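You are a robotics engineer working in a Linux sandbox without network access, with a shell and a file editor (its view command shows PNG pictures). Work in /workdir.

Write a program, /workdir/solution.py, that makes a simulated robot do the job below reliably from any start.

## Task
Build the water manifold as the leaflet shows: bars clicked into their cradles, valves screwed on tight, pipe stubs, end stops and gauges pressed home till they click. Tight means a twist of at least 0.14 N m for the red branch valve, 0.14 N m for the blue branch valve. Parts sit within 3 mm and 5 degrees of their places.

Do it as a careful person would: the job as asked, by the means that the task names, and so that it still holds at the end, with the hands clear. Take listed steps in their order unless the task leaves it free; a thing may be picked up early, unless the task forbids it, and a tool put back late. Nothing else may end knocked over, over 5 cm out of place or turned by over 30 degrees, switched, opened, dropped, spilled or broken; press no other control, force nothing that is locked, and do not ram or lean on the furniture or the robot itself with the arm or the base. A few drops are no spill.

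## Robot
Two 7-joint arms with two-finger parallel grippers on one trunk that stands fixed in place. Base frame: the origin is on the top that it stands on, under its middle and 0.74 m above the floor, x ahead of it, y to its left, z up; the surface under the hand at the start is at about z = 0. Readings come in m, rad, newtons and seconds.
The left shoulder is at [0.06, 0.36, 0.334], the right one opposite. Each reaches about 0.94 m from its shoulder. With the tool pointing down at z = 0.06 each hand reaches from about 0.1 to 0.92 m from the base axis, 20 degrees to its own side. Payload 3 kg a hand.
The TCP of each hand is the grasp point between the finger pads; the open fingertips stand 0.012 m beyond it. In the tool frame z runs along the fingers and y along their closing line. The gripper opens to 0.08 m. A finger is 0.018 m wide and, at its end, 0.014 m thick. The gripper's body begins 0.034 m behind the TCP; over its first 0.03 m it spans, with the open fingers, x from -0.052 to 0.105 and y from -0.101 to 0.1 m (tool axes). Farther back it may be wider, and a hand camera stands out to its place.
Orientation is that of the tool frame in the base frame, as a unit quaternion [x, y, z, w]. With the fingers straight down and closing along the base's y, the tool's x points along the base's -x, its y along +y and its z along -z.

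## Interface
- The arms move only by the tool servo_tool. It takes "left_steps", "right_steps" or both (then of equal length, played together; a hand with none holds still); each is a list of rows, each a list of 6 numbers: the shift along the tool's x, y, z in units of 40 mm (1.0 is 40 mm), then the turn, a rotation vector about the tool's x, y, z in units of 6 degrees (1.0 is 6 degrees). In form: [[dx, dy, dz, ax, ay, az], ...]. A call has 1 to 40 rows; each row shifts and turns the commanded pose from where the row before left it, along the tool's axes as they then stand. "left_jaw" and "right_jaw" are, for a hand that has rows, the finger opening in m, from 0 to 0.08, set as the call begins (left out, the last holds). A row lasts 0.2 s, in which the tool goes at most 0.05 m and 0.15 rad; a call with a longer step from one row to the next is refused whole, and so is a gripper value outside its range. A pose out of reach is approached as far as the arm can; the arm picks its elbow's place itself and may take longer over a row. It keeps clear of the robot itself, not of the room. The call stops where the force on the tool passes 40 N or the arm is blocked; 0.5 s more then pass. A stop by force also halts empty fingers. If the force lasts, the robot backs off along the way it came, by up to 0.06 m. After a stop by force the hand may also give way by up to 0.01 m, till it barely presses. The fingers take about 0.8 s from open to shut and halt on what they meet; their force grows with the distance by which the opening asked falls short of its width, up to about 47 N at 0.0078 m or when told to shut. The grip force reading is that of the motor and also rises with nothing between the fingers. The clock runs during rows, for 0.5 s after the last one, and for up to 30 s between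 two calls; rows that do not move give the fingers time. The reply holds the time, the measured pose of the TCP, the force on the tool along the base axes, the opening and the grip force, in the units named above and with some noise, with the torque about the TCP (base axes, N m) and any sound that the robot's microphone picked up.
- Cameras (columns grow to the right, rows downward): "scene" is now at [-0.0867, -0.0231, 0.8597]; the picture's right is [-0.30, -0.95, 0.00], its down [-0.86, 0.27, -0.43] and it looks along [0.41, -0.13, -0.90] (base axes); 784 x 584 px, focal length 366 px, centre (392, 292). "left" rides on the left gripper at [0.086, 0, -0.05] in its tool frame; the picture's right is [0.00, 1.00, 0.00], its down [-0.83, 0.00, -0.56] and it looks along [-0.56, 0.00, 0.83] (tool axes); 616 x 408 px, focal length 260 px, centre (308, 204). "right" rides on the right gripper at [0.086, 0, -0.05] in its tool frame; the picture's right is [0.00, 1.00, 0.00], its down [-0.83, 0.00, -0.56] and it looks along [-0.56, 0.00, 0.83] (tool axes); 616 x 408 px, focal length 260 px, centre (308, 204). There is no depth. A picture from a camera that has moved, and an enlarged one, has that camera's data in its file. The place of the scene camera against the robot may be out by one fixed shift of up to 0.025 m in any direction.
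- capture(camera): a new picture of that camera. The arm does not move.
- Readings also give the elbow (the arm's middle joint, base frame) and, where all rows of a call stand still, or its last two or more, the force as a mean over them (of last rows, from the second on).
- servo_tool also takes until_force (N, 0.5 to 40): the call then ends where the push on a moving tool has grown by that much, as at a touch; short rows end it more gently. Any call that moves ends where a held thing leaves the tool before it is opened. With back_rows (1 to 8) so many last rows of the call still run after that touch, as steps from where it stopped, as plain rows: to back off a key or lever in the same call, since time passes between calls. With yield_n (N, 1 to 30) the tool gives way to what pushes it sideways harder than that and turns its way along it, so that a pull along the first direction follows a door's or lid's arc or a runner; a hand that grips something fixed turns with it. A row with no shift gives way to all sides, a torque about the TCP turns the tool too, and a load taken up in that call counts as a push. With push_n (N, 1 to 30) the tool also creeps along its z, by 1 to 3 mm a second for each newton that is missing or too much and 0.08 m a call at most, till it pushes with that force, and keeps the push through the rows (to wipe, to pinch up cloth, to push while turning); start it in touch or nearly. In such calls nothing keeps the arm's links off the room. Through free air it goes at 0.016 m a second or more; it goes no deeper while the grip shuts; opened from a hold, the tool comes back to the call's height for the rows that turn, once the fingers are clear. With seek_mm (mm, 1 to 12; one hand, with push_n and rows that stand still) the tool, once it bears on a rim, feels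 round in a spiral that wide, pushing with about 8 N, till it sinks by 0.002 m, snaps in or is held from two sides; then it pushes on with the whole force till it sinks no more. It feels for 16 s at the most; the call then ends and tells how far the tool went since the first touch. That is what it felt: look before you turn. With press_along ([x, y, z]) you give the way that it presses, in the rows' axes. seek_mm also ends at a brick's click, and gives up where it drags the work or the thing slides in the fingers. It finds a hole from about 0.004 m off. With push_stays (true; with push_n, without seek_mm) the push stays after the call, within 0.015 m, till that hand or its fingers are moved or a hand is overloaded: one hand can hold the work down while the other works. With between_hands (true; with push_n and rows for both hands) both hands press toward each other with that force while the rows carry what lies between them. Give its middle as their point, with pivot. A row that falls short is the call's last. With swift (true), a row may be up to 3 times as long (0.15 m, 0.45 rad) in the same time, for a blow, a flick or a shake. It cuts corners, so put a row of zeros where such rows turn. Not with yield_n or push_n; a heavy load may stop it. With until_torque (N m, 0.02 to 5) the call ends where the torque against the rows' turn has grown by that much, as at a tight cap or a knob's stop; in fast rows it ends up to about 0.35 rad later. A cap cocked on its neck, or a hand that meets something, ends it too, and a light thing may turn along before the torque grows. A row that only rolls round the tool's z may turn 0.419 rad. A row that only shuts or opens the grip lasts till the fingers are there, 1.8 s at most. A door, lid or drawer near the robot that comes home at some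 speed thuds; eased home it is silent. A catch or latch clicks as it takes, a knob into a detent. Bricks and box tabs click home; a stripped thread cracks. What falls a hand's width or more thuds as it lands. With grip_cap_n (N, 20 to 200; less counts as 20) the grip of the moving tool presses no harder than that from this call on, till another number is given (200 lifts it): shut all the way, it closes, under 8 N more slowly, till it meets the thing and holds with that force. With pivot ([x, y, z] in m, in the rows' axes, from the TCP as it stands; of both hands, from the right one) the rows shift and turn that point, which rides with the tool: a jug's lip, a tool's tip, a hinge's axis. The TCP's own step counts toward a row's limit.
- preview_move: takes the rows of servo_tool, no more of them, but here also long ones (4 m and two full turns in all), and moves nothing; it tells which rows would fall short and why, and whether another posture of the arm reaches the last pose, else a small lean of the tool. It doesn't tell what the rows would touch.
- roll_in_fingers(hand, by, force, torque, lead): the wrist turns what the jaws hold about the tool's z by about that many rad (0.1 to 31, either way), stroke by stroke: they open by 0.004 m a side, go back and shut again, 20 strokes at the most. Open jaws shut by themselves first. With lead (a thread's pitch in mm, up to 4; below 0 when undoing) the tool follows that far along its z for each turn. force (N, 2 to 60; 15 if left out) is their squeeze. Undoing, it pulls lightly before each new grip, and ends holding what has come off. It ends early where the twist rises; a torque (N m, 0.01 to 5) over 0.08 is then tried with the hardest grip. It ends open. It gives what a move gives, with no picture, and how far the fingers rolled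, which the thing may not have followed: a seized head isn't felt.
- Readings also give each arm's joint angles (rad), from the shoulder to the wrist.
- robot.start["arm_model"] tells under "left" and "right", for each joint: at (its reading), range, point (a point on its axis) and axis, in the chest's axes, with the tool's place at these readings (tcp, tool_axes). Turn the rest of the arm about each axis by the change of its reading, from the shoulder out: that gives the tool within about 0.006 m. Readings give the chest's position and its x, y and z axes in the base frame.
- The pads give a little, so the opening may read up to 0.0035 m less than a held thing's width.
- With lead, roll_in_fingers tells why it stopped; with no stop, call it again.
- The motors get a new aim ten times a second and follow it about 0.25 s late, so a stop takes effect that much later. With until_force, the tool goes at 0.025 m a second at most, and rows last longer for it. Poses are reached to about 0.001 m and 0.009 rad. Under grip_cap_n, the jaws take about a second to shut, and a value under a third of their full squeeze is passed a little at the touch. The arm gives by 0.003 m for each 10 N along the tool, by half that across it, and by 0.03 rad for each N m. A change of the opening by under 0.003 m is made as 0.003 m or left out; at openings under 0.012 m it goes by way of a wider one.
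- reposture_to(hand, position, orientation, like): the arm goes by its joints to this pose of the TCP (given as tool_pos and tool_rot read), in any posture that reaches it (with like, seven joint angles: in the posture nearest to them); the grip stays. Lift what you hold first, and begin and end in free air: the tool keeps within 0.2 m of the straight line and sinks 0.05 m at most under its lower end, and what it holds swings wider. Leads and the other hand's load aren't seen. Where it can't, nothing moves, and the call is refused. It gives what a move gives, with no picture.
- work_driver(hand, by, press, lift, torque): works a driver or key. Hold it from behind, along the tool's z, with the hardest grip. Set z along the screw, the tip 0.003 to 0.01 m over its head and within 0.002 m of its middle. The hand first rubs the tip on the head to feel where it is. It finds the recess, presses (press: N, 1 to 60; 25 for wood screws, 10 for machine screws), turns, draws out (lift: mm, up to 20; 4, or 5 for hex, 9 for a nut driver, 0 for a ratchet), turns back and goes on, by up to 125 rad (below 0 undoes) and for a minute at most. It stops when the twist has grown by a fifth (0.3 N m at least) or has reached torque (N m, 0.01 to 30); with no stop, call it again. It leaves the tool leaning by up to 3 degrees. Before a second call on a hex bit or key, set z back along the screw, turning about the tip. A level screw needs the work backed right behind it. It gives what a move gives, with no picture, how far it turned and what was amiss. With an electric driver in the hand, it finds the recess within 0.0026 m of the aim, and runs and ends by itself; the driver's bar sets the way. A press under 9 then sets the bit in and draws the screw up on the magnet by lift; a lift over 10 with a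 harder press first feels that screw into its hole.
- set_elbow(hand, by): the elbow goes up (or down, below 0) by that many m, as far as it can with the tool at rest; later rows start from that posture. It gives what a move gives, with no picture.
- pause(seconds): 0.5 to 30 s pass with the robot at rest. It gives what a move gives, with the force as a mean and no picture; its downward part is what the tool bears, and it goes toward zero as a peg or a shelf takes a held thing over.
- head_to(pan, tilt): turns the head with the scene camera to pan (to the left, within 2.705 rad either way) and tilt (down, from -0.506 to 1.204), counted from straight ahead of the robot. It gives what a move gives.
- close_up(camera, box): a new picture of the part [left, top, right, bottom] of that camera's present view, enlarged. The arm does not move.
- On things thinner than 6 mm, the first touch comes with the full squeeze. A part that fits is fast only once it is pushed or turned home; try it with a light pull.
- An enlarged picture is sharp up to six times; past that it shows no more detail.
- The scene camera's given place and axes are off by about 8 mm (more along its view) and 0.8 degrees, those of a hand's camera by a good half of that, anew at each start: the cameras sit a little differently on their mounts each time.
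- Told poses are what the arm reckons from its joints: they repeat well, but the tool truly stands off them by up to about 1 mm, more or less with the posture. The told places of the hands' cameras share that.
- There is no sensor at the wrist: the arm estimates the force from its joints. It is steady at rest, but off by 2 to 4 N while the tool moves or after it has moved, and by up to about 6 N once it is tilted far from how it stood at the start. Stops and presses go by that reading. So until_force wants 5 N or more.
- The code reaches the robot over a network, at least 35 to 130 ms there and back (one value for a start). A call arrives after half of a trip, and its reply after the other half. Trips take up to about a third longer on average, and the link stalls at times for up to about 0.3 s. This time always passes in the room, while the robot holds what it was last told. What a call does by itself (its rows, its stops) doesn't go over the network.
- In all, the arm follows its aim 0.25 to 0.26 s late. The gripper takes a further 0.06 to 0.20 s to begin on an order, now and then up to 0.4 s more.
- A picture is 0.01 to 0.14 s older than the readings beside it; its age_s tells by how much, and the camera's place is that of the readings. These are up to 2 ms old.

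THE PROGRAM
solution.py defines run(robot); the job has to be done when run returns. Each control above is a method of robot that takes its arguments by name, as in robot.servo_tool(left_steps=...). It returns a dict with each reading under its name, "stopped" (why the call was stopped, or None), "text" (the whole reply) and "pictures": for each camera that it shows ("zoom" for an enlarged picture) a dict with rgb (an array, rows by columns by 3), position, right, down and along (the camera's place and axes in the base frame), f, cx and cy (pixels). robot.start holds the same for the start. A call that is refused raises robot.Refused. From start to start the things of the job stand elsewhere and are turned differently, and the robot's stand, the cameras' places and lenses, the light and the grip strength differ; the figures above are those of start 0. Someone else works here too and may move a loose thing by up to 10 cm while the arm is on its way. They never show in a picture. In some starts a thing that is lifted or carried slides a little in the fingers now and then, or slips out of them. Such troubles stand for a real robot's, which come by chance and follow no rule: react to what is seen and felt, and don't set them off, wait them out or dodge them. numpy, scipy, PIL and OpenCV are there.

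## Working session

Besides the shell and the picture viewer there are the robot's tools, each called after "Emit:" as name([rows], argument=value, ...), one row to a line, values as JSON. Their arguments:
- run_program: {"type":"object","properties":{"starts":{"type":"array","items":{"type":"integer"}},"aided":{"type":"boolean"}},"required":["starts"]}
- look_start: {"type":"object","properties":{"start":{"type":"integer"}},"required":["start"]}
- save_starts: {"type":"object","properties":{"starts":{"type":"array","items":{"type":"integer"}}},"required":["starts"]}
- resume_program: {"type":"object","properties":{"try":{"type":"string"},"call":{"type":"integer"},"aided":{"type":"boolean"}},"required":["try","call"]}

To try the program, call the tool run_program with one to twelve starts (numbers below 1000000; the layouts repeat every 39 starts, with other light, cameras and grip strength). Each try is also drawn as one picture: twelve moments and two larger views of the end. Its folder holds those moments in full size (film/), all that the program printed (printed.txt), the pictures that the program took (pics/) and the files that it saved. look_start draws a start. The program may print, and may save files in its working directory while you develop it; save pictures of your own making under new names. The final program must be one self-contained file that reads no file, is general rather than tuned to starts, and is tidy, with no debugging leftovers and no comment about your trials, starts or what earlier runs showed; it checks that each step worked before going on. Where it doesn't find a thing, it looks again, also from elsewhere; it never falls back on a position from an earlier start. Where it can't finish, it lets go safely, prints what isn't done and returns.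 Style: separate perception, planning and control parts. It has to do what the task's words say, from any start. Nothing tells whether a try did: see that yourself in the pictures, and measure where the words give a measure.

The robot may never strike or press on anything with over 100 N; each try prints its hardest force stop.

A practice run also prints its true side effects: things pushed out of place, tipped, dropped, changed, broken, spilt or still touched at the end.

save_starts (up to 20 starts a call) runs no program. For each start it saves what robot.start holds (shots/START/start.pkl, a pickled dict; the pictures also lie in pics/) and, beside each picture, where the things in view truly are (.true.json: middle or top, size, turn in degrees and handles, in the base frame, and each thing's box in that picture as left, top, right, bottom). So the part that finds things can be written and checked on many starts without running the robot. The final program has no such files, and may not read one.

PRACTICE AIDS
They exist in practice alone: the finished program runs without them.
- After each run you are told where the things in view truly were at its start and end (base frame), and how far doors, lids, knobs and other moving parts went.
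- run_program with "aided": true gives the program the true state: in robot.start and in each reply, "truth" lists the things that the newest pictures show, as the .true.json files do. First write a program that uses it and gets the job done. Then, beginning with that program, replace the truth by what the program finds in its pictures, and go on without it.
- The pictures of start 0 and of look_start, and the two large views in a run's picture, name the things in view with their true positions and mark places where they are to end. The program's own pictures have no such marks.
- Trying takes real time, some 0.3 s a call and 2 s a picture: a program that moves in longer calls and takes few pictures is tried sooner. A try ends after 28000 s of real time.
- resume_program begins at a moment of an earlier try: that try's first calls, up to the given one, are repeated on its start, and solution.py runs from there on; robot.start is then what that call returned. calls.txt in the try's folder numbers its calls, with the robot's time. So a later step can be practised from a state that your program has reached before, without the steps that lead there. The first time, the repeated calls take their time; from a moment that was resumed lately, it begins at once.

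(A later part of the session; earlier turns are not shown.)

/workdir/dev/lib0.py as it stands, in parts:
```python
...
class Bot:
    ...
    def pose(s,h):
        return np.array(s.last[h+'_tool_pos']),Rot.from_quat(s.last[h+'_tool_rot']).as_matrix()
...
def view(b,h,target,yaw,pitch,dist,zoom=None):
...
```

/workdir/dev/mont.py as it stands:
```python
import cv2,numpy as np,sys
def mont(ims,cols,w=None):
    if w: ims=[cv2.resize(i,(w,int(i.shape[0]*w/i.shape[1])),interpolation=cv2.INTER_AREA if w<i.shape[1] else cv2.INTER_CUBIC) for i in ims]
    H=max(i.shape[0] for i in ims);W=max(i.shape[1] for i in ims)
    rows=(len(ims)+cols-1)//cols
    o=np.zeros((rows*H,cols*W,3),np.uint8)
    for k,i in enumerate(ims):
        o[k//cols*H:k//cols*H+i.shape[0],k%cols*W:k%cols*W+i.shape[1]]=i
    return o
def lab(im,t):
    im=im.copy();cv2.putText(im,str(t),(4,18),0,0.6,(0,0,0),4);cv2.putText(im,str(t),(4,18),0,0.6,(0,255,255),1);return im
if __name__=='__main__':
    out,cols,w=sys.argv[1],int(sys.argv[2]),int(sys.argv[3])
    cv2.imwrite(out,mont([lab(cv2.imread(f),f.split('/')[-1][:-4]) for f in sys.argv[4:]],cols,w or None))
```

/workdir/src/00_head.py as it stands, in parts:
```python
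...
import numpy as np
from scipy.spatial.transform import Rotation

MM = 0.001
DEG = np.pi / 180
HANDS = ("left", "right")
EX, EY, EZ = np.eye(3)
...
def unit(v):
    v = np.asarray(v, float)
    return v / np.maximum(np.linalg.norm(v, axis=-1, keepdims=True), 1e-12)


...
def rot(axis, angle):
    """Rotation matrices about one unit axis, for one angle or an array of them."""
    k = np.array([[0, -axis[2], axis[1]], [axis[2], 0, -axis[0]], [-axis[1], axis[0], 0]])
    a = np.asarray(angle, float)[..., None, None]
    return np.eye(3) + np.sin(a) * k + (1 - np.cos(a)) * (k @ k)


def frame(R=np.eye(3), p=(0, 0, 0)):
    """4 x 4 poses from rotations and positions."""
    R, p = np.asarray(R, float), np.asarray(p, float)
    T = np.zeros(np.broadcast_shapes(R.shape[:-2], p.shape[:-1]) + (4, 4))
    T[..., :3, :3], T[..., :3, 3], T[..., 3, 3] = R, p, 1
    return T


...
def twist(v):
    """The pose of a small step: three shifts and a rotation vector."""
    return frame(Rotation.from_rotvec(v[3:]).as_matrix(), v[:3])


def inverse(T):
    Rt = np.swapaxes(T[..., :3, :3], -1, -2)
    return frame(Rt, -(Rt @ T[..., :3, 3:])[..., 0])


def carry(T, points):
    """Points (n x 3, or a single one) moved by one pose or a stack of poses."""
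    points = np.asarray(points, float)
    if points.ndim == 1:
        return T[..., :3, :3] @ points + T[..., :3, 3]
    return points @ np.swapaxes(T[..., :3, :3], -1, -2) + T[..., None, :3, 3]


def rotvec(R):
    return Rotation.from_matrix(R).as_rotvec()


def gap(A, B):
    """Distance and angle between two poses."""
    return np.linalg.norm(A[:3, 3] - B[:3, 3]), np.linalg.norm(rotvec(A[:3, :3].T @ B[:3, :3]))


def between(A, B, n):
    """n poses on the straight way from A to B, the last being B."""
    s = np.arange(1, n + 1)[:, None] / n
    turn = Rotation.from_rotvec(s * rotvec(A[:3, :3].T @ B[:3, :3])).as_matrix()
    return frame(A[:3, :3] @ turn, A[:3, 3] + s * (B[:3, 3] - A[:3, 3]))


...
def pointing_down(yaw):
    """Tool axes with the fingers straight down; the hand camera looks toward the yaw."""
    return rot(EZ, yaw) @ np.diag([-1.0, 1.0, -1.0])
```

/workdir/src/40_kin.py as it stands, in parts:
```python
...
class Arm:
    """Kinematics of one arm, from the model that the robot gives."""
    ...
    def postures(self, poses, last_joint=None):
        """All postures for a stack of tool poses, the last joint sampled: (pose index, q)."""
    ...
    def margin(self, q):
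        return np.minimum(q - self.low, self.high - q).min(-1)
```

View /workdir/v/a.png

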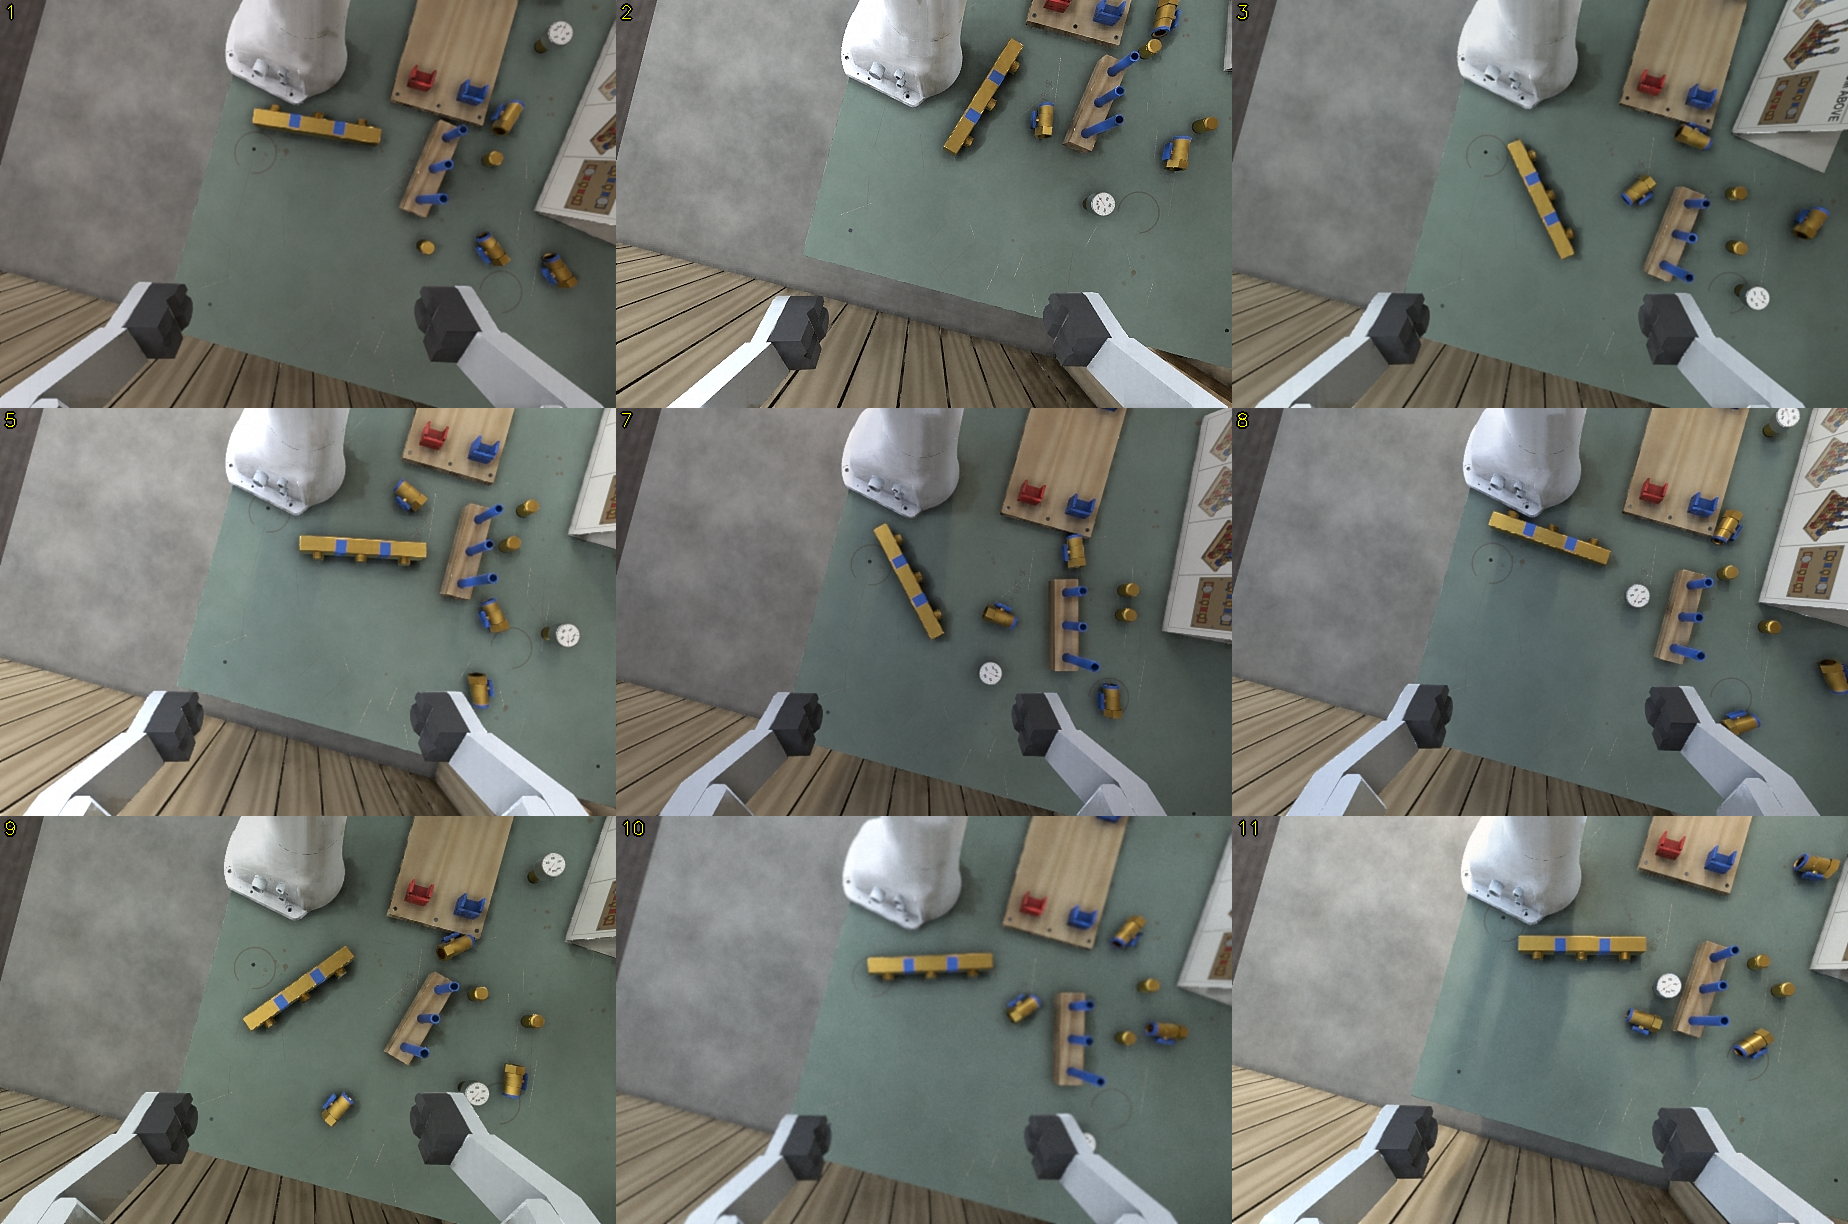

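```bash
cd /workdir && cat > dev/colstat.py <<'EOF'
import sys,glob,json;sys.path.insert(0,'dev')
from mont import *
ims=[]
for s in range(12):
  for h in ('left','right'):
    fs=sorted(glob.glob(f'runs/008_start{s}/pics/*_zoom.png'))
    fs=fs[:3] if h=='left' else fs[3:6]
    px=np.concatenate([cv2.GaussianBlur(cv2.imread(f),(0,0),0.8).reshape(-1,3) for f in fs]).astype('f4')+6
    a=np.log(px[:,2]/px[:,1]);b=np.log(px[:,0]/px[:,1])
    H=np.histogram2d(b,a,bins=300,range=[[-1.5,1.0],[-1.0,1.5]])[0]
    im=cv2.applyColorMap((np.log1p(H)/8*255).clip(0,255).astype('u1'),cv2.COLORMAP_JET)
    for v in (-1,-.5,0,.5,1):
        im[int((v+1.5)*120)%300,::4]=255; im[::4,int((v+1)*120)]=255
    i=np.unravel_index(cv2.GaussianBlur(H,(0,0),1.5).argmax(),H.shape)
    print(s,h,round(i[1]/120-1,2),round(i[0]/120-1.5,2),int(np.median(px[:,1])),end=' | ')
    ims.append(lab(im,f'{s}{h}'))
cv2.imwrite('v/a.png',mont(ims,6))
EOF
python3 dev/colstat.py
```

```text
0 left -0.07 -0.1 169 | 0 right -0.09 -0.07 138 | 1 left -0.1 -0.1 108 | 1 right -0.08 -0.08 102 | 2 left -0.13 -0.07 116 | 2 right -0.12 -0.07 129 | 3 left -0.11 -0.07 115 | 3 right -0.14 -0.07 119 | 4 left -0.15 -0.13 147 | 4 right -0.14 -0.02 111 | 5 left -0.1 -0.12 112 | 5 right -0.12 -0.07 124 | 6 left -0.11 -0.04 124 | 6 right -0.06 -0.07 114 | 7 left -0.09 -0.12 110 | 7 right -0.1 -0.05 90 | 8 left -0.07 -0.13 142 | 8 right -0.13 -0.04 89 | 9 left -0.12 -0.12 118 | 9 right -0.12 -0.11 117 | 10 left -0.08 -0.1 134 | 10 right -0.14 -0.04 114 | 11 left -0.08 -0.11 164 | 11 right -0.12 -0.06 103 | 
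```

View /workdir/v/a.png

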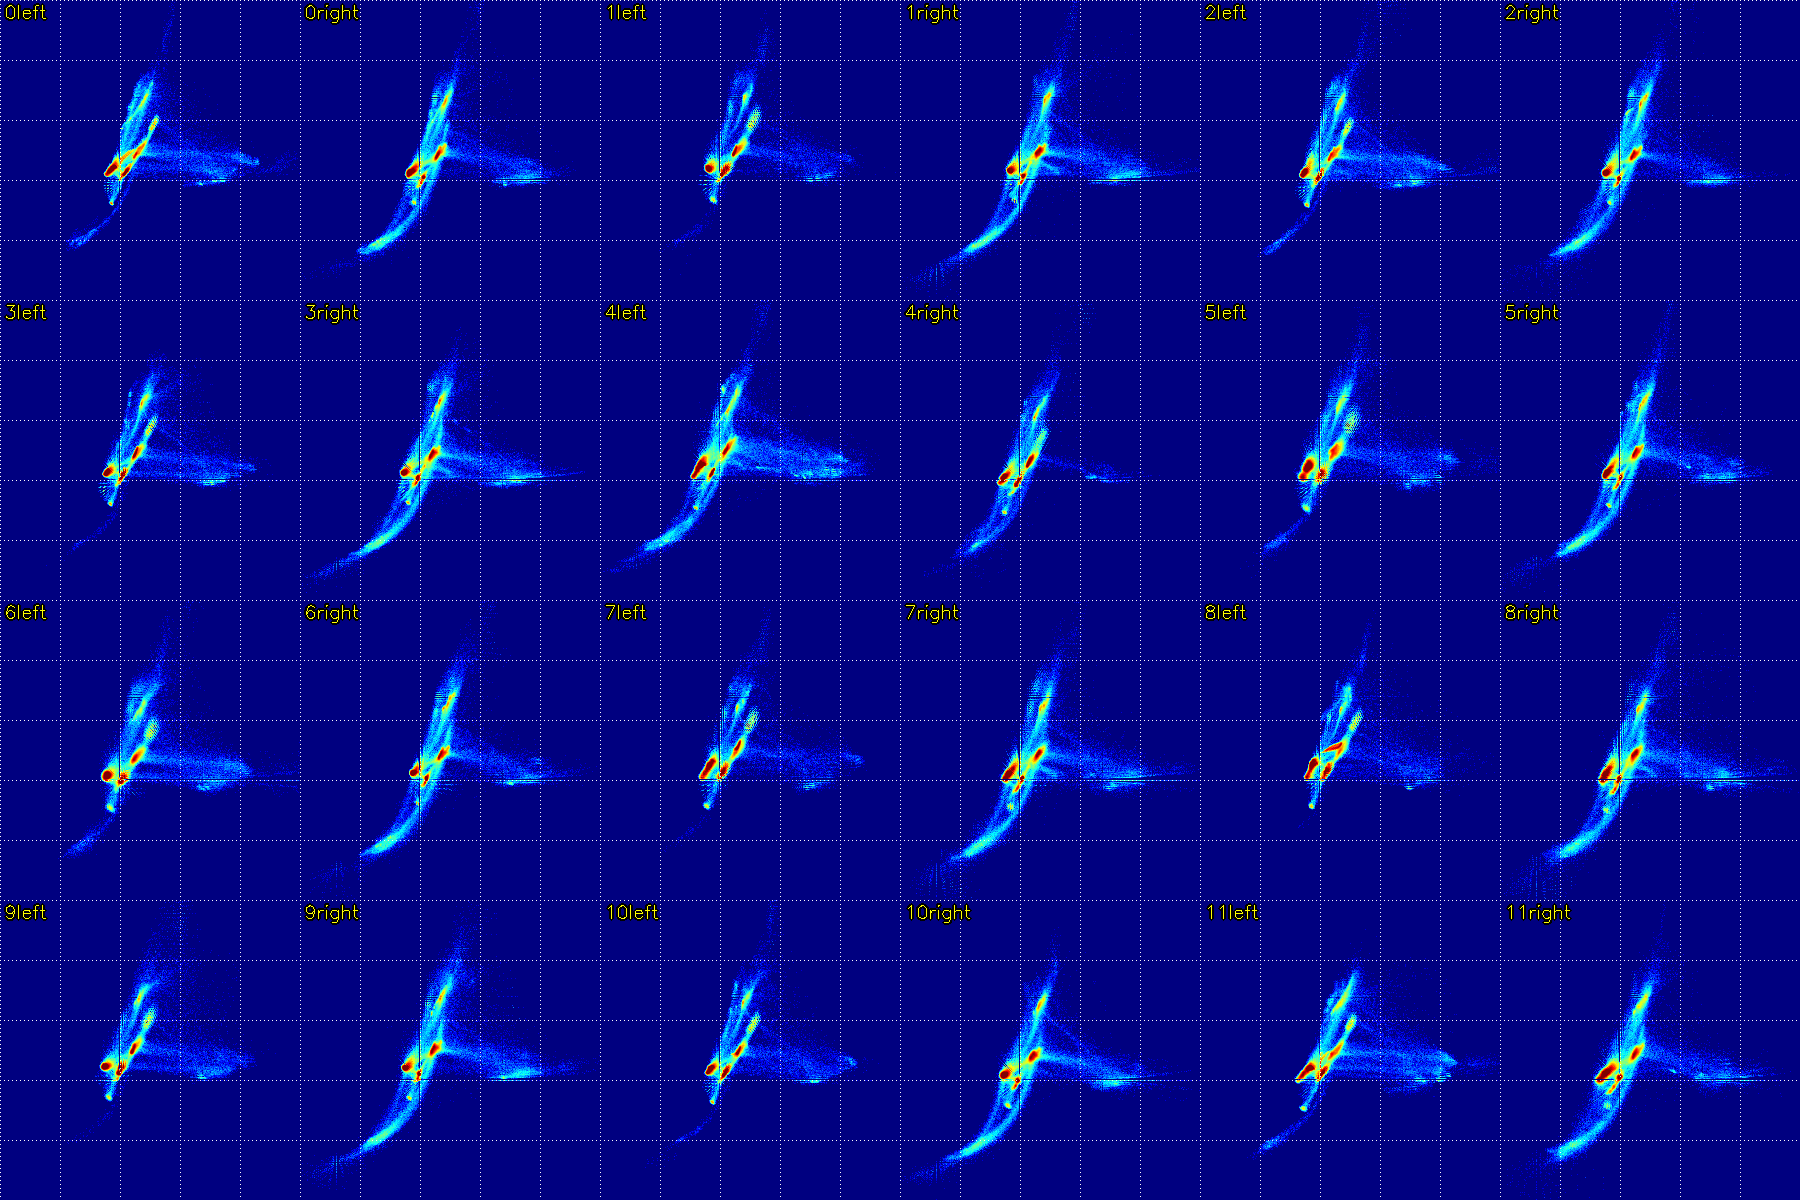

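```bash
cd /workdir && sed -i 's/^from scipy.spatial.transform import Rotation/from scipy.spatial import ConvexHull\nfrom scipy.spatial.transform import Rotation/' src/00_head.py && cat > src/10_solids.py <<'EOF'


# ======================================================================================
# Shapes of the parts (built in mm, kept in m)
# ======================================================================================

BENCH, WOOD, BRASS, RED, BLUE, WHITE, GREY = range(7)
ANY = 7  # a surface whose colour tells nothing
COLOUR_NAMES = {RED: "red", BLUE: "blue"}


class Solid:
    """A convex body of one colour."""

    def __init__(self, colour, corners):
        self.colour, self.corners = colour, np.asarray(corners, float) * MM
        self.planes = np.unique(ConvexHull(self.corners).equations.round(7), axis=0)


def box(colour, x, y, z, pose=np.eye(4)):
    return Solid(colour, carry(pose, list(itertools.product(x, y, z))))


def lathe(colour, profile, sides=24, pose=np.eye(4)):
    """A body of revolution about z from (radius, z) pairs."""
    a = np.arange(sides) * 2 * np.pi / sides
    rings = [np.stack([r * np.cos(a), r * np.sin(a), np.full(sides, z)], -1) for r, z in profile]
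    return Solid(colour, carry(pose, np.concatenate(rings)))


def rod(colour, radius, z0, z1, sides=24, pose=np.eye(4)):
    return lathe(colour, [(radius, z0), (radius, z1)], sides, pose)


def moved(solids, pose):
    return [Solid(s.colour, carry(pose, s.corners / MM)) for s in solids]


class Shape:
    """A set of solids that move together."""

    def __init__(self, solids):
        self.solids = solids
        self.colours = np.array([s.colour for s in solids])
        self.corners = np.concatenate([s.corners for s in solids])
        self.middle = (self.corners.min(0) + self.corners.max(0)) / 2
        self.radius = np.linalg.norm(self.corners - self.middle, axis=1).max()
        most = max(len(s.planes) for s in solids)
        self.planes = np.array([np.resize(s.planes, (most, 4)) for s in solids])

    def hit(self, origin, rays):
        """Distance along each unit ray to each solid, inf where it misses."""
        slope = np.einsum("nk,spk->nsp", rays, self.planes[..., :3])
        height = self.planes[..., :3] @ origin + self.planes[..., 3]
        t = -height / np.where(np.abs(slope) < 1e-9, 1e-9, slope)
        enter = np.where(slope < -1e-9, t, -np.inf).max(-1)
        leave = np.where(slope < -1e-9, np.inf, t).min(-1)
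        return np.where((enter < leave) & (enter > 0), enter, np.inf)
EOF
cat > src/20_view.py <<'EOF'


# ======================================================================================
# Perception: pictures
# ======================================================================================

def soft(x):
    return np.clip(0.5 + x, 0, 1)


def chroma(rgb):
    """Log ratios of red and blue to green, and the brightness."""
    level = cv2.GaussianBlur(rgb.astype(np.float32), (0, 0), 0.8) + 6
    log = np.log(level)
    return log[..., 0] - log[..., 1], log[..., 2] - log[..., 1], level.mean(-1)


def colour_cast(pictures):
    """How much greener than usual a camera shows the bench top."""
    found = []
    for picture in pictures:
        r, b, _ = chroma(picture["rgb"])
        green = -r - 0.6 * b
        found.append(green[(green > 0.085) & (r < 0.0) & (np.abs(b + 0.08) < 0.15)])
    found = np.concatenate(found)
    return float(np.median(found)) - 0.155 if len(found) > 2000 else 0.0


def classify(rgb, cast):
    """The share of each colour class in each pixel."""
    r, b, level = chroma(rgb)
    r, b = r + 0.6 * cast, b + 0.66 * cast
    share = np.zeros(r.shape + (7,), np.float32)
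    rest = np.ones_like(r)
    for colour, evidence in ((RED, (r + 0.3 * b - 0.32) / 0.16), (BLUE, (b - 0.5 * r - 0.36) / 0.2),
                             (BRASS, (0.5 * r - b - 0.0 - 0.5 - 0.45 * np.maximum(r, 0) + 0.07) / 0.1),
                             (BENCH, (-r - 0.6 * b - 0.07) / 0.06), (WOOD, (r - b - 0.2) / 0.1)):
        share[..., colour] = rest * soft(evidence)
        rest = rest - share[..., colour]
    small = [cv2.resize(m, None, fx=0.125, fy=0.125, interpolation=cv2.INTER_AREA)
             for m in (share[..., BENCH] * level, share[..., BENCH])]
    lit, weight = (cv2.GaussianBlur(m, (0, 0), 6) + 0.02 * m.mean() for m in small)
    bench = cv2.resize((lit + 0.01) / (weight + 1e-4), r.shape[::-1])
    share[..., WHITE] = rest * soft((level / bench - 1.2) / 0.4)
    share[..., GREY] = rest - share[..., WHITE]
    return share


class View:
    """A picture with its camera; `mount` corrects the camera's told pose."""

    def __init__(self, picture, camera, mount=np.eye(4), cast=0.0):
        axes = np.array([picture["right"], picture["down"], picture["along"]]).T
        self.told = frame(Rotation.from_matrix(axes).as_matrix(), picture["position"])
        self.camera, self.pose = camera, self.told @ mount
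        self.f, self.centre = picture["f"], np.array([picture["cx"], picture["cy"]]) - 0.5
        self.rgb = picture["rgb"]
        self.share = classify(self.rgb, cast)
        self.size = np.array(self.rgb.shape[1::-1])
        self.blockers = []  # what of the robot stands in the picture

    @property
    def eye(self):
        return self.pose[:3, 3]

    def local(self, points):
        return (np.asarray(points) - self.eye) @ self.pose[:3, :3]

    def project(self, points):
        p = self.local(points)
        return p[..., :2] / np.maximum(p[..., 2:], 0.005) * self.f + self.centre

    def rays(self, pixels):
        xy = (np.asarray(pixels) - self.centre) / self.f
        return unit(np.concatenate([xy, np.ones_like(xy[..., :1])], -1) @ self.pose[:3, :3].T)

    def on_level(self, pixels, z):
        rays = self.rays(pixels)
        return self.eye + rays * ((z - self.eye[2]) / np.minimum(rays[..., 2:], -1e-3))

    def contains(self, pixels, border=0):
        return ((pixels >= border) & (pixels <= self.size - 1 - border)).all(-1)

    def sample(self, pixels):
        """Colour shares at an array (n x m x 2) of pixel places."""
        where = np.ascontiguousarray(pixels, np.float32)
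        return np.stack([cv2.remap(np.ascontiguousarray(self.share[..., c]), where, None, cv2.INTER_LINEAR,
                                   borderMode=cv2.BORDER_REPLICATE) for c in range(7)], -1)

    def trace(self, pixels, things):
        """What each pixel meets first: distance, index of the thing (-1: none), solid, colour."""
        rays = self.rays(pixels)
        depth = np.full(len(rays), np.inf)
        owner, solid = np.full((2, len(rays)), -1)
        colour = np.full(len(rays), BENCH)
        for k, thing in enumerate(things):
            to_middle = carry(thing.pose, thing.shape.middle) - self.eye
            near = np.flatnonzero(to_middle @ to_middle - (rays @ to_middle) ** 2 < thing.shape.radius ** 2)
            if len(near):
                t = thing.shape.hit(carry(inverse(thing.pose), self.eye), rays[near] @ thing.pose[:3, :3])
                first = t.min(1) < depth[near]
                near, t = near[first], t[first]
                depth[near], owner[near], solid[near] = t.min(1), k, t.argmin(1)
                colour[near] = thing.shape.colours[solid[near]]
        return depth, owner, solid, colour
EOF
cat > src/24_fit.py <<'EOF'


# ======================================================================================
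# Perception: fitting shapes to the colour edges of pictures
# ======================================================================================

def outline(view, thing, others, count=260):
    """Visible colour borders of a thing: points, picture normals, inner and outer colours."""
    starts, ends, solids = [], [], []
    for k, solid in enumerate(thing.shape.solids):
        corners = carry(thing.pose, solid.corners)
        if solid.colour != ANY and view.local(corners)[:, 2].min() > 0.01:
            ring = corners[cv2.convexHull(view.project(corners).astype(np.float32), returnPoints=False)[:, 0]]
            starts.append(ring), ends.append(np.roll(ring, -1, 0)), solids.append(np.full(len(ring), k))
    if not starts:
        return np.zeros((0, 3)), np.zeros((0, 2)), np.zeros(0, int), np.zeros(0, int)
    starts, ends, solids = np.concatenate(starts), np.concatenate(ends), np.concatenate(solids)
    step = view.project(ends) - view.project(starts)
    length = np.linalg.norm(step, axis=1) + 1e-9
    total = np.cumsum(length)
    along = np.arange(1, total[-1], max(total[-1] / (2 * count), 2.0))
    edge = np.searchsorted(total, along)
    points = ends[edge] - (ends - starts)[edge] * ((total[edge] - along) / length[edge])[:, None]
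    normals = unit(step[edge, ::-1] * [1, -1])
    pixels = view.project(points)
    keep = view.contains(pixels, 4)
    points, normals, pixels, solids = points[keep], normals[keep], pixels[keep], solids[edge][keep]
    things = [thing] + [o for o in others if o is not thing] + view.blockers
    n = len(points)
    depth, owner, solid, colour = view.trace(
        np.concatenate([pixels - 0.7 * normals, pixels + 0.7 * normals, pixels + 3 * normals]), things)
    inner, outer, beyond = colour[:n], colour[n:2 * n], colour[2 * n:]
    covered = (owner[n:2 * n] > 0) & (depth[n:2 * n] < depth[:n] - 2 * MM)
    blocked = np.maximum(owner[n:2 * n], owner[2 * n:]) >= len(things) - len(view.blockers)
    keep = (owner[:n] == 0) & (solid[:n] == solids) & (inner != outer) & (inner != beyond) & ~covered & ~blocked
    return points[keep], normals[keep], inner[keep], outer[keep]


def edge_offsets(view, points, normals, inner, reach):
    """How far along its normal each border really lies (pixels), and how clear it is (0..1)."""
    span = max(reach * view.f / np.median(view.local(points)[:, 2]), 3.0)
    steps = np.linspace(-1.25 * span, 1.25 * span, 2 * int(min(1.25 * span, 30) + 1) + 1)
    profile = view.sample(view.project(points)[:, None] + steps[:, None] * normals[:, None])
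    profile = np.take_along_axis(profile, inner[:, None, None], 2)[..., 0]
    fall = profile[:, :-1] - profile[:, 1:]
    places = (steps[:-1] + steps[1:]) / 2
    wide = cv2.boxFilter(fall, -1, (5, 1), normalize=False, borderType=cv2.BORDER_CONSTANT)
    best = (wide * (1 - 0.5 * (places / span) ** 2)).argmax(1)
    window = np.maximum(fall, 0) * (np.abs(np.arange(len(places)) - best[:, None]) <= 3) + 1e-9
    return (window * places).sum(1) / window.sum(1), wide[np.arange(len(best)), best].clip(0, 1)


def edge_terms(view, thing, others, reach):
    """Least-squares terms of a thing's borders: misfit (m), weight, and its slope in a base twist."""
    points, normals, inner, _ = outline(view, thing, others)
    if len(points) < 6:
        return np.zeros(0), np.zeros(0), np.zeros((0, 6))
    offsets, clear = edge_offsets(view, points, normals, inner, reach)
    p = view.local(points)
    misfit = offsets * p[:, 2] / view.f
    across = np.c_[normals, -(normals * p[:, :2]).sum(1) / p[:, 2]] @ view.pose[:3, :3].T
    scale = max(0.35 * reach, 0.8 * np.median(p[:, 2]) / view.f)
    weight = soft((clear - 0.4) / 0.4) / (1 + (misfit / scale) ** 2) ** 2
    return misfit, weight, np.c_[across, np.cross(points, across)]


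def twist_basis(anchor):
    """Matrix that turns a twist in the anchor's frame into a twist in the base frame."""
    R, p = anchor[:3, :3], anchor[:3, 3]
    return np.block([[R, np.cross(p, R.T).T], [np.zeros((3, 3)), R]])


def fit(thing, views, others, anchor, spread, reaches=(6 * MM, 3 * MM, 1.5 * MM, 0.8 * MM)):
    """Moves a thing till its borders lie on those of the pictures; gives the share that does.

    `spread` tells how far it is expected to shift along and turn about the anchor's axes.
    """
    start, spread = thing.pose, np.asarray(spread, float)
    state, support = np.zeros(6), 0.0
    for reach in reaches:
        for _ in range(2):
            terms = [edge_terms(view, thing, others, reach) for view in views]
            misfit, weight, slope = (np.concatenate(t) for t in zip(*terms))
            if len(misfit) < 6:
                return 0.0
            basis = twist_basis(anchor @ frame(p=state[:3]))
            J = slope @ basis * spread
            w = weight / (0.25 * reach) ** 2 * min(1.0, 40 / len(misfit))
            scaled = np.divide(state, spread, out=np.zeros(6), where=spread > 0)
            state = state + spread * np.linalg.solve(J.T @ (J * w[:, None]) + np.eye(6), J.T @ (w * misfit) - scaled)
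            thing.pose = anchor @ twist(state) @ inverse(anchor) @ start
            support = float((weight > 0.25).mean())
    return support
EOF
cat > dev/common.py <<'EOF'
import sys,glob,json,pickle,time,os
sys.path.insert(0,'/workdir/dev')
from mont import mont,lab
for _f in sorted(glob.glob('/workdir/src/*.py')): exec(compile(open(_f).read(),_f,'exec'))
def loadpic(f):
    f=f.rsplit('.',1)[0] if f.endswith(('.png','.json')) else f
    d=json.load(open(f+'.json'))
    d={k:(np.array(v) if isinstance(v,list) else v) for k,v in d.items()}
    d['rgb']=np.ascontiguousarray(cv2.imread(f+'.png')[...,::-1]);return d
PAL=np.array([[60,90,60],[110,150,190],[0,220,255],[0,0,255],[255,60,0],[255,255,255],[110,110,110],[255,0,255]],float)
def showclass(v): return (v.share@PAL[:7]).astype('u1')
def overlay(v,things,im=None,others=None,col=(0,255,0),k=1):
    im=np.ascontiguousarray(v.rgb[...,::-1]) if im is None else im
    if k!=1 and im.shape[1]==v.size[0]: im=cv2.resize(im,None,fx=k,fy=k,interpolation=cv2.INTER_CUBIC)
    for t in things:
        P,n,i,o=outline(v,t,others or things,count=900)
        for u in (v.project(P)+.5)*k-.5: im[int(round(u[1])),int(round(u[0]))]=col
    return im
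def wire(v,things,im=None,col=(255,0,255),k=1):
    im=np.ascontiguousarray(v.rgb[...,::-1]) if im is None else im
    if k!=1 and im.shape[1]==v.size[0]: im=cv2.resize(im,None,fx=k,fy=k,interpolation=cv2.INTER_CUBIC)
    for t in things:
        for s in t.shape.solids:
            c=carry(t.pose,s.corners)
            if v.local(c)[:,2].min()<0.005: continue
            u=cv2.convexHull(((v.project(c)+.5)*k-.5).astype('f4'))
            cv2.polylines(im,[(u*16).astype('i4')],True,col,1,cv2.LINE_AA,4)
    return im
EOF
cat > dev/t_cls.py <<'EOF'
from common import *
fs=[f'runs/005_start0/pics/{n}_zoom' for n in ('009','023','042','047','055')]+[sorted(glob.glob(f'runs/008_start{s}/pics/*_zoom.png'))[k] for s,k in ((8,1),(0,2),(4,1),(6,4))]
ims=[]
for f in fs:
    p=loadpic(f);t=time.time();v=View(p,'left',cast=colour_cast([p]));print(round(time.time()-t,3),round(colour_cast([p]),3),end=' ')
    ims+=[p['rgb'][...,::-1],showclass(v)]
cv2.imwrite('v/a.png',mont(ims[:16],4,480))
EOF
PYTHONPATH=dev python3 dev/t_cls.py
```

```text
Traceback (most recent call last):
  File "/workdir/dev/t_cls.py", line 1, in <module>
    from common import *
  File "/workdir/dev/common.py", line 3, in <module>
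    from mont import mont,lab
  File "/workdir/dev/mont.py", line 1, in <module>
    import cv2,numpy as np,sys
ModuleNotFoundError: No module named 'cv2'
```

View /workdir/v/a.png

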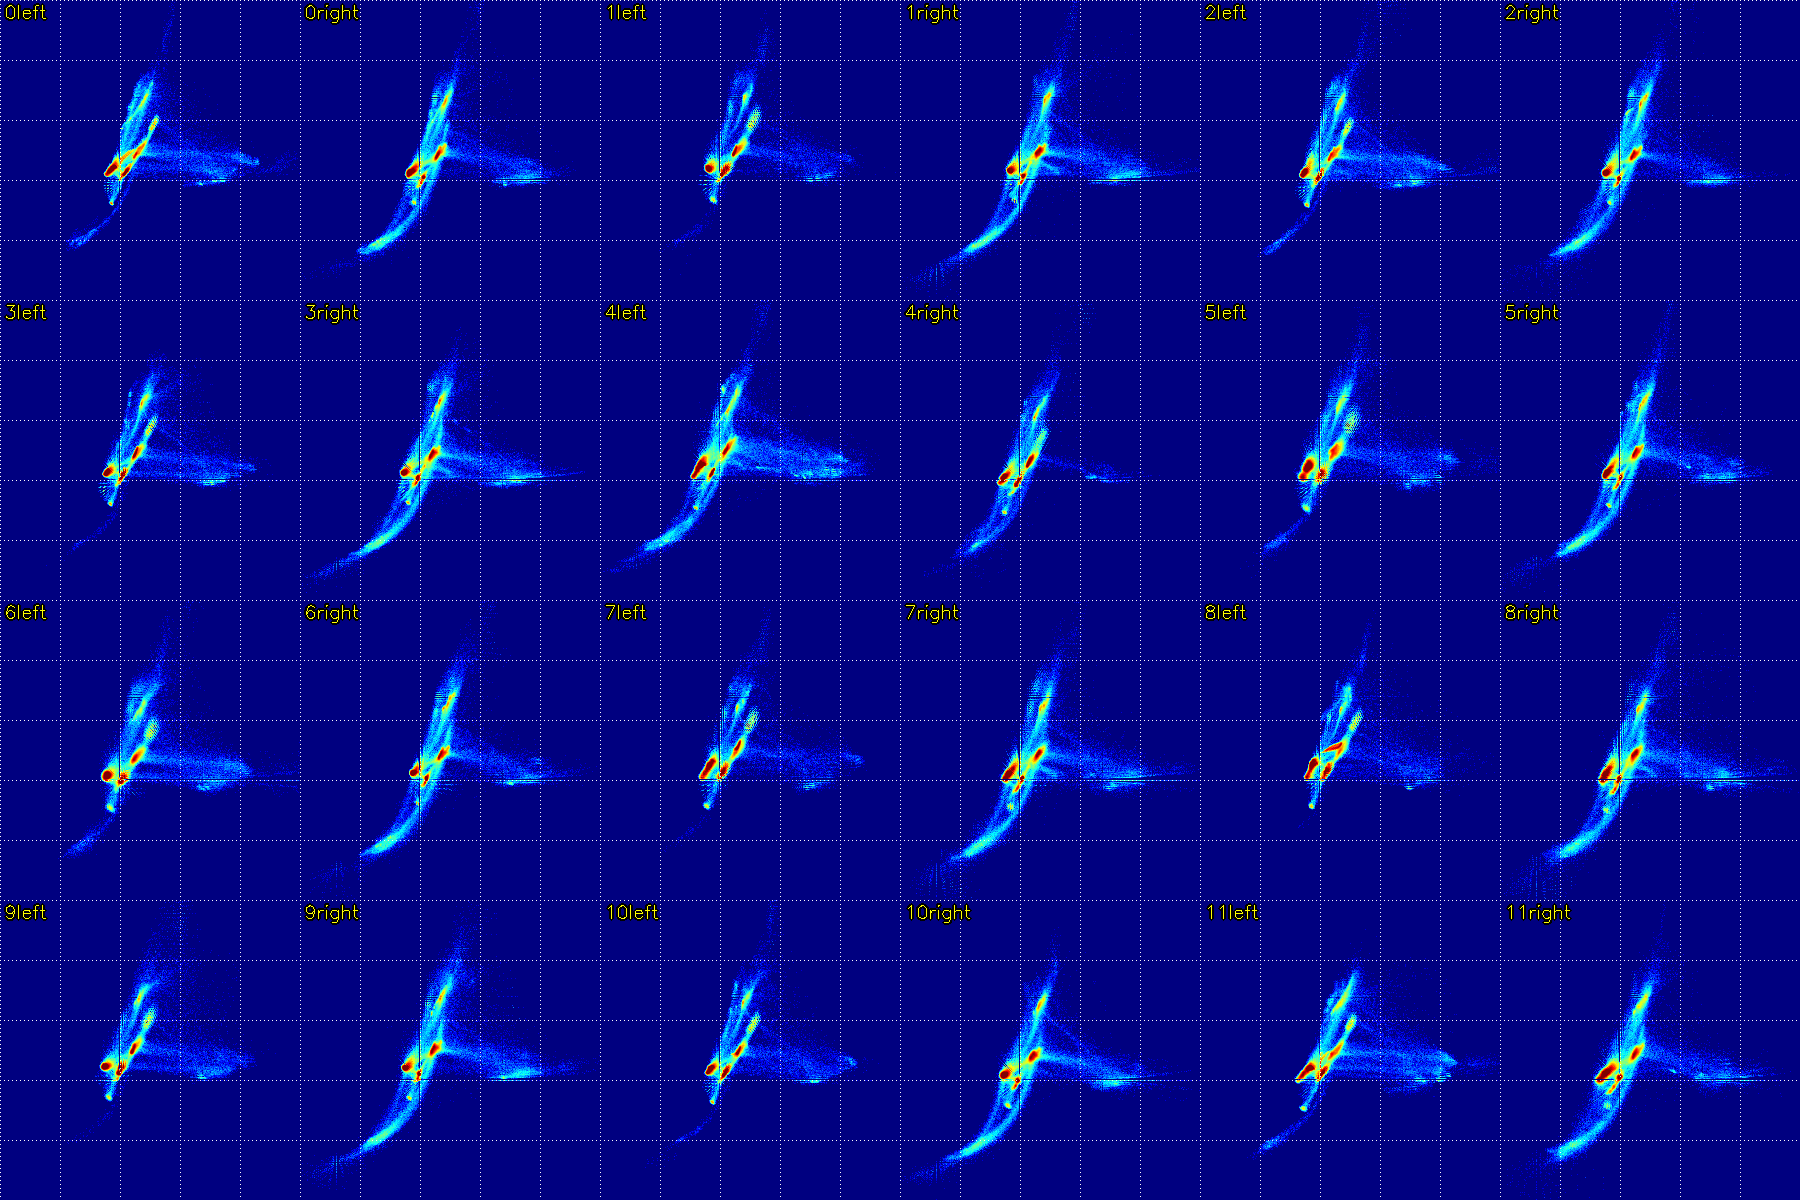

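```bash
cd /workdir && rm v/a.png; python3 dev/t_cls.py
```

```text
0.027 -0.022 0.018 -0.031 0.016 -0.015 0.016 -0.017 0.016 -0.036 0.015 -0.01 0.015 -0.034 0.015 0.069 0.015 -0.06 
```

View /workdir/v/a.png

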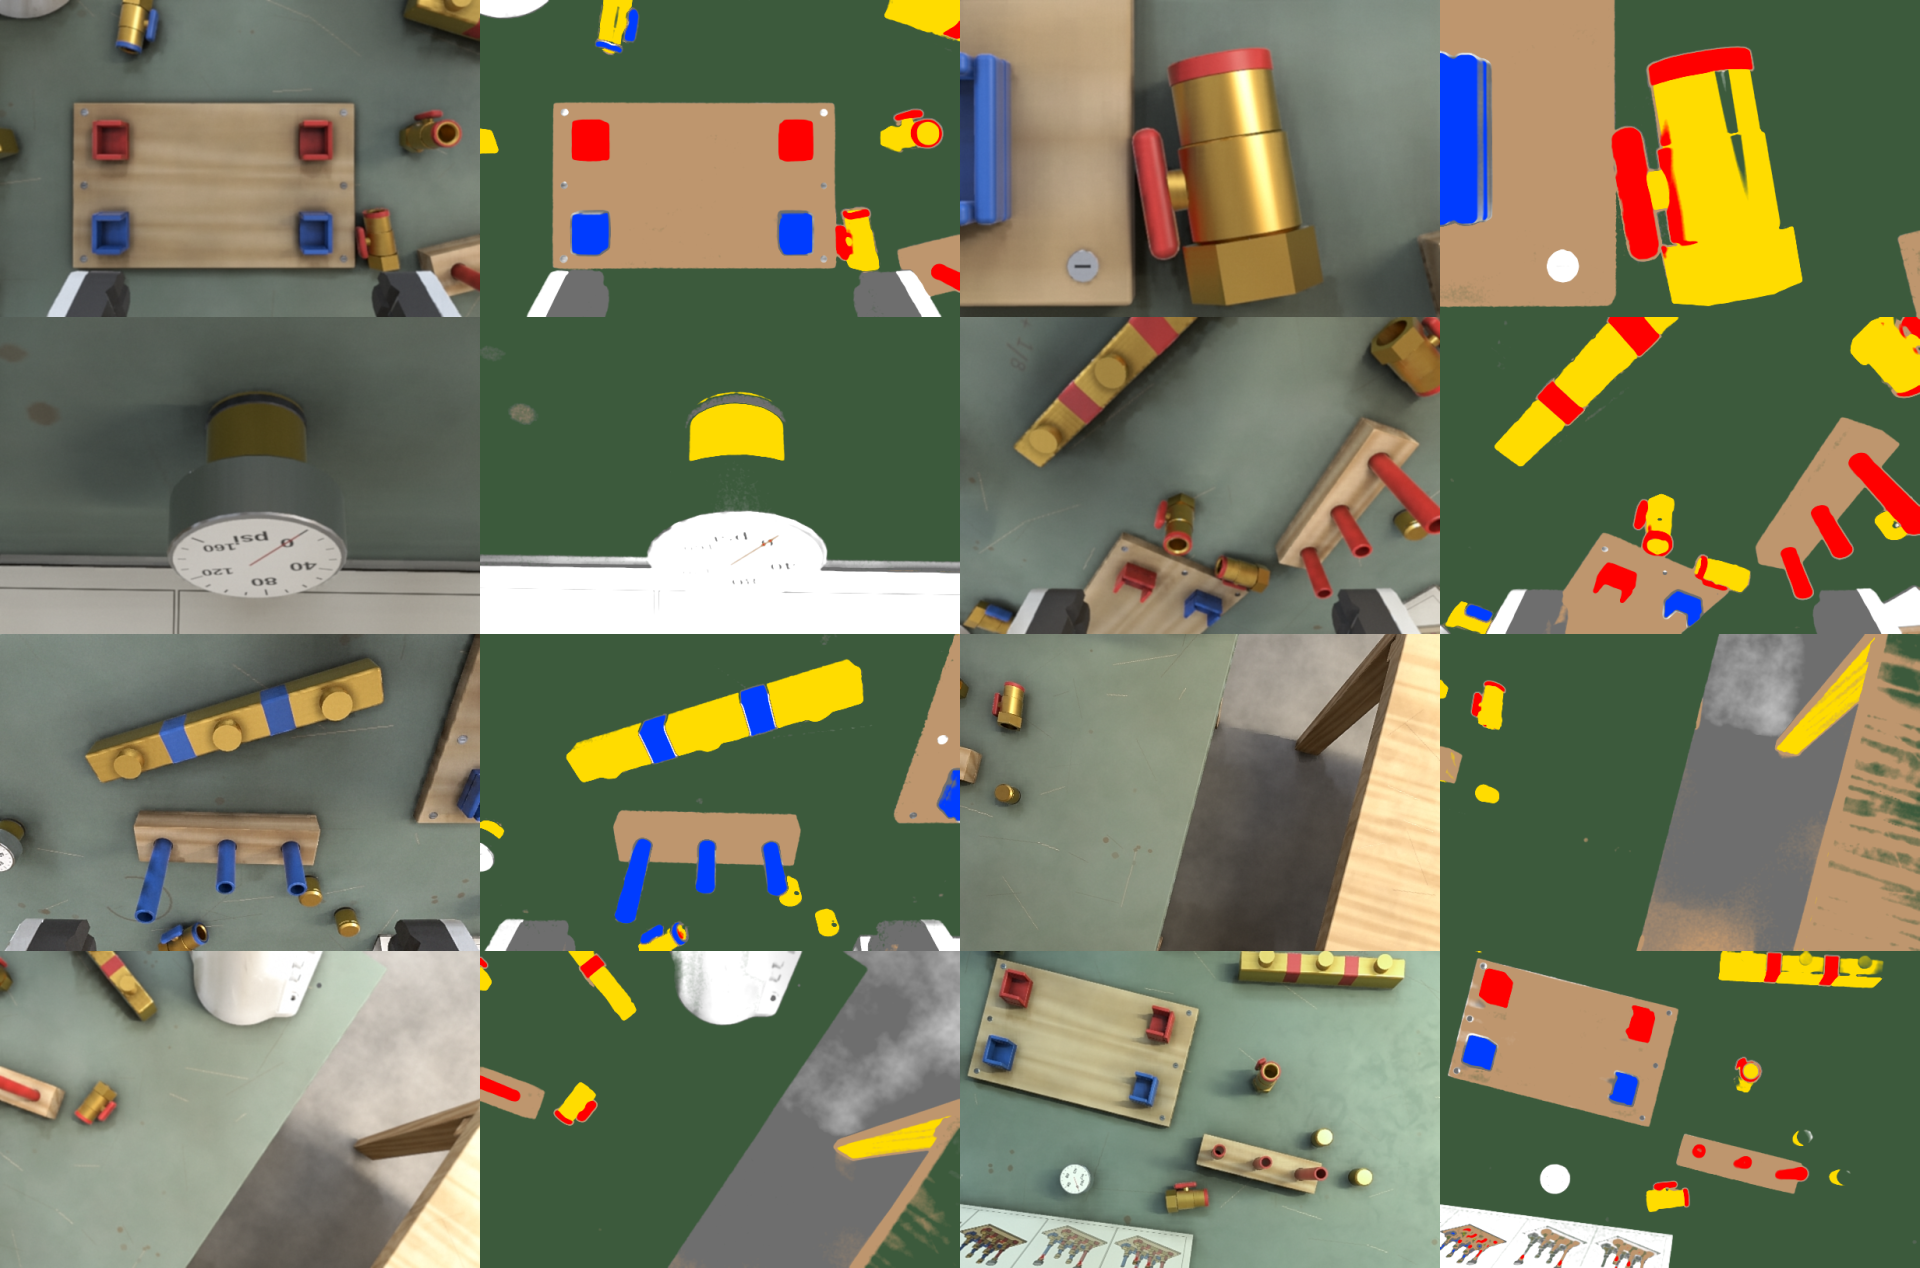

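```bash
cd /workdir && cat > dev/x0.py <<'EOF'

import pickle,time
CAMP=np.array([0.086,0,-0.05]);CAMA=unit([-0.56,0,0.83])
class XB:
    def __init__(s,robot):
        s.r=robot;s.last=robot.start;s.arms={h:Arm(robot.start,h) for h in HANDS} if 'arm_model' in robot.start else None
    def pose(s,h): return frame(Rotation.from_quat(s.last[h+'_tool_rot']).as_matrix(),s.last[h+'_tool_pos'])
    def say(s,h,tag=''):
        r=s.last
        extra={k:v for k,v in r.items() if not k.startswith(('left_','right_','chest','head','text','truth','pictures','left joints','right joints')) and v is not None}
        print(tag,'p',r[h+'_tool_pos'],'q',r[h+'_tool_rot'],'F',r[h+'_force'],'M',r[h+'_moment'],'w',r[h+'_gripper_width'],r[h+'_gripper_force'],extra)
    def jump(s,h,T,near=None):
        A=s.arms[h];i,Q=A.postures(T[None]);q0=np.array(s.last[h+'_joint angles'])
        c=.3*Q[:,2]**2+.3*Q[:,4]**2+0.2*((Q-q0)**2).sum(1)-A.margin(Q).clip(0,.3)*10
        q=Q[c.argmin()]
        s.last=s.r.reposture_to(hand=h,position=T[:3,3].tolist(),orientation=Rotation.from_matrix(T[:3,:3]).as_quat().tolist(),like=q.tolist())
        if s.last['stopped']: print('STOP',s.last['stopped'])
    def go(s,h,T,jaw=None,step=0.04,ang=0.12,still=0,start=None,**kw):
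        A=s.pose(h) if start is None else start
        d,a=gap(A,T);n=int(max(1,np.ceil(d/step),np.ceil(a/ang)));rows=[]
        for B in between(A,T,n):
            D=inverse(A)@B;rows.append([*(D[:3,3]/0.04),*(rotvec(D[:3,:3])/(6*DEG))]);A=B
        rows=np.array(rows).tolist()+[[0.]*6]*still
        while rows:
            a={h+'_steps':rows[:40]};rows=rows[40:]
            if jaw is not None:a[h+'_jaw']=jaw
            s.last=s.r.servo_tool(**a,**kw)
            if s.last['stopped']: print('STOP',s.last['stopped']);break
    def hold(s,h,n=1,jaw=None,**kw):
        a={h+'_steps':[[0.]*6]*n}
        if jaw is not None:a[h+'_jaw']=jaw
        s.last=s.r.servo_tool(**a,**kw)
    def pause(s,t=0.5): s.last=s.r.pause(seconds=t)
    def zoom(s,h,z,c=(308,204)):
        w,hh=308/z,204/z
        return s.r.close_up(camera=h,box=[c[0]-w,c[1]-hh,c[0]+w,c[1]+hh])['pictures']['zoom']
    def view(s,h,target,yaw,pitch,dist,zoom):
        R=pointing_down(yaw)@rot(EY,0.593-pitch)
        s.jump(h,frame(R,np.array(target)-R@(CAMP+dist*CAMA)));s.pause(0.8)
        return s.zoom(h,zoom)
EOF
cat > dev/e3.py <<'EOF'
def run(robot):
    b=XB(robot);h='left'
    b.jump('right',frame(pointing_down(-1.0),[0.25,-0.65,0.4]))
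    B=[0.29,-0.12,0.01]
    for yaw,pitch,d in ((0,0,.36),(-1.57,0.,.4),(-2.6,.5,.4),(-3.1,0.1,.36),(-1.0,.6,.36),(0.3,.6,.3),(1.2,0.2,.4)):
        b.view(h,B,yaw,pitch,d,1.6)
    C=[0.24,-0.01,0.025]
    for yaw,pitch,d in ((0,0,.25),(1.2,.7,.25),(0,.9,.25),(-1.57,.9,.25)):
        b.view(h,C,yaw,pitch,d,4.5)
    for yaw,pitch,d in ((0,0,.3),(0,1.,.3),(-1.4,.8,.33)):
        b.view(h,[0.39,0.16,0.045],yaw,pitch,d,2.2)
    for yaw,pitch,d in ((-1.5,0,.3),(-1.5,.7,.3),(-2.9,.8,.3)):
        b.view(h,[0.15,0.171,0.02],yaw,pitch,d,2.2)
    for yaw,pitch,d in ((0,0,.25),(-1.5,.9,.25)):
        b.view(h,[0.476,0.183,0.013],yaw,pitch,d,6)
    for yaw,pitch,d in ((0,0.2,.28),(-1.5,.9,.25)):
        b.view(h,[0.522,-0.159,0.02],yaw,pitch,d,5)
    b.view(h,[0.66,-0.1,0.12],-1.0,1.1,.55,1.3)
    b.view(h,[0.66,-0.1,0.12],0,.6,.5,1.0)
    b.jump(h,frame(pointing_down(0.),[0.35,0.33,0.2]))
    for jaw in (0.08,0.05,0.025,0.0):
        b.hold(h,5,jaw);b.pause();b.say(h);b.zoom(h,1.7,(308,287))
    b.hold(h,5,0.05)
    b.jump(h,frame(pointing_down(0.),[0.42,0.0,0.25]))
    b.view('right',[0.42,0.0,0.29],1.571,1.571,.33,1.7)
    b.pause();b.say(h)
    b.jump(h,frame(pointing_down(1.571),[0.42,0.0,0.25]));b.pause();b.say(h);b.zoom('right',1.7)
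EOF
cat src/00_head.py src/40_kin.py dev/x0.py dev/e3.py > solution.py
```

```text
(no output)
```

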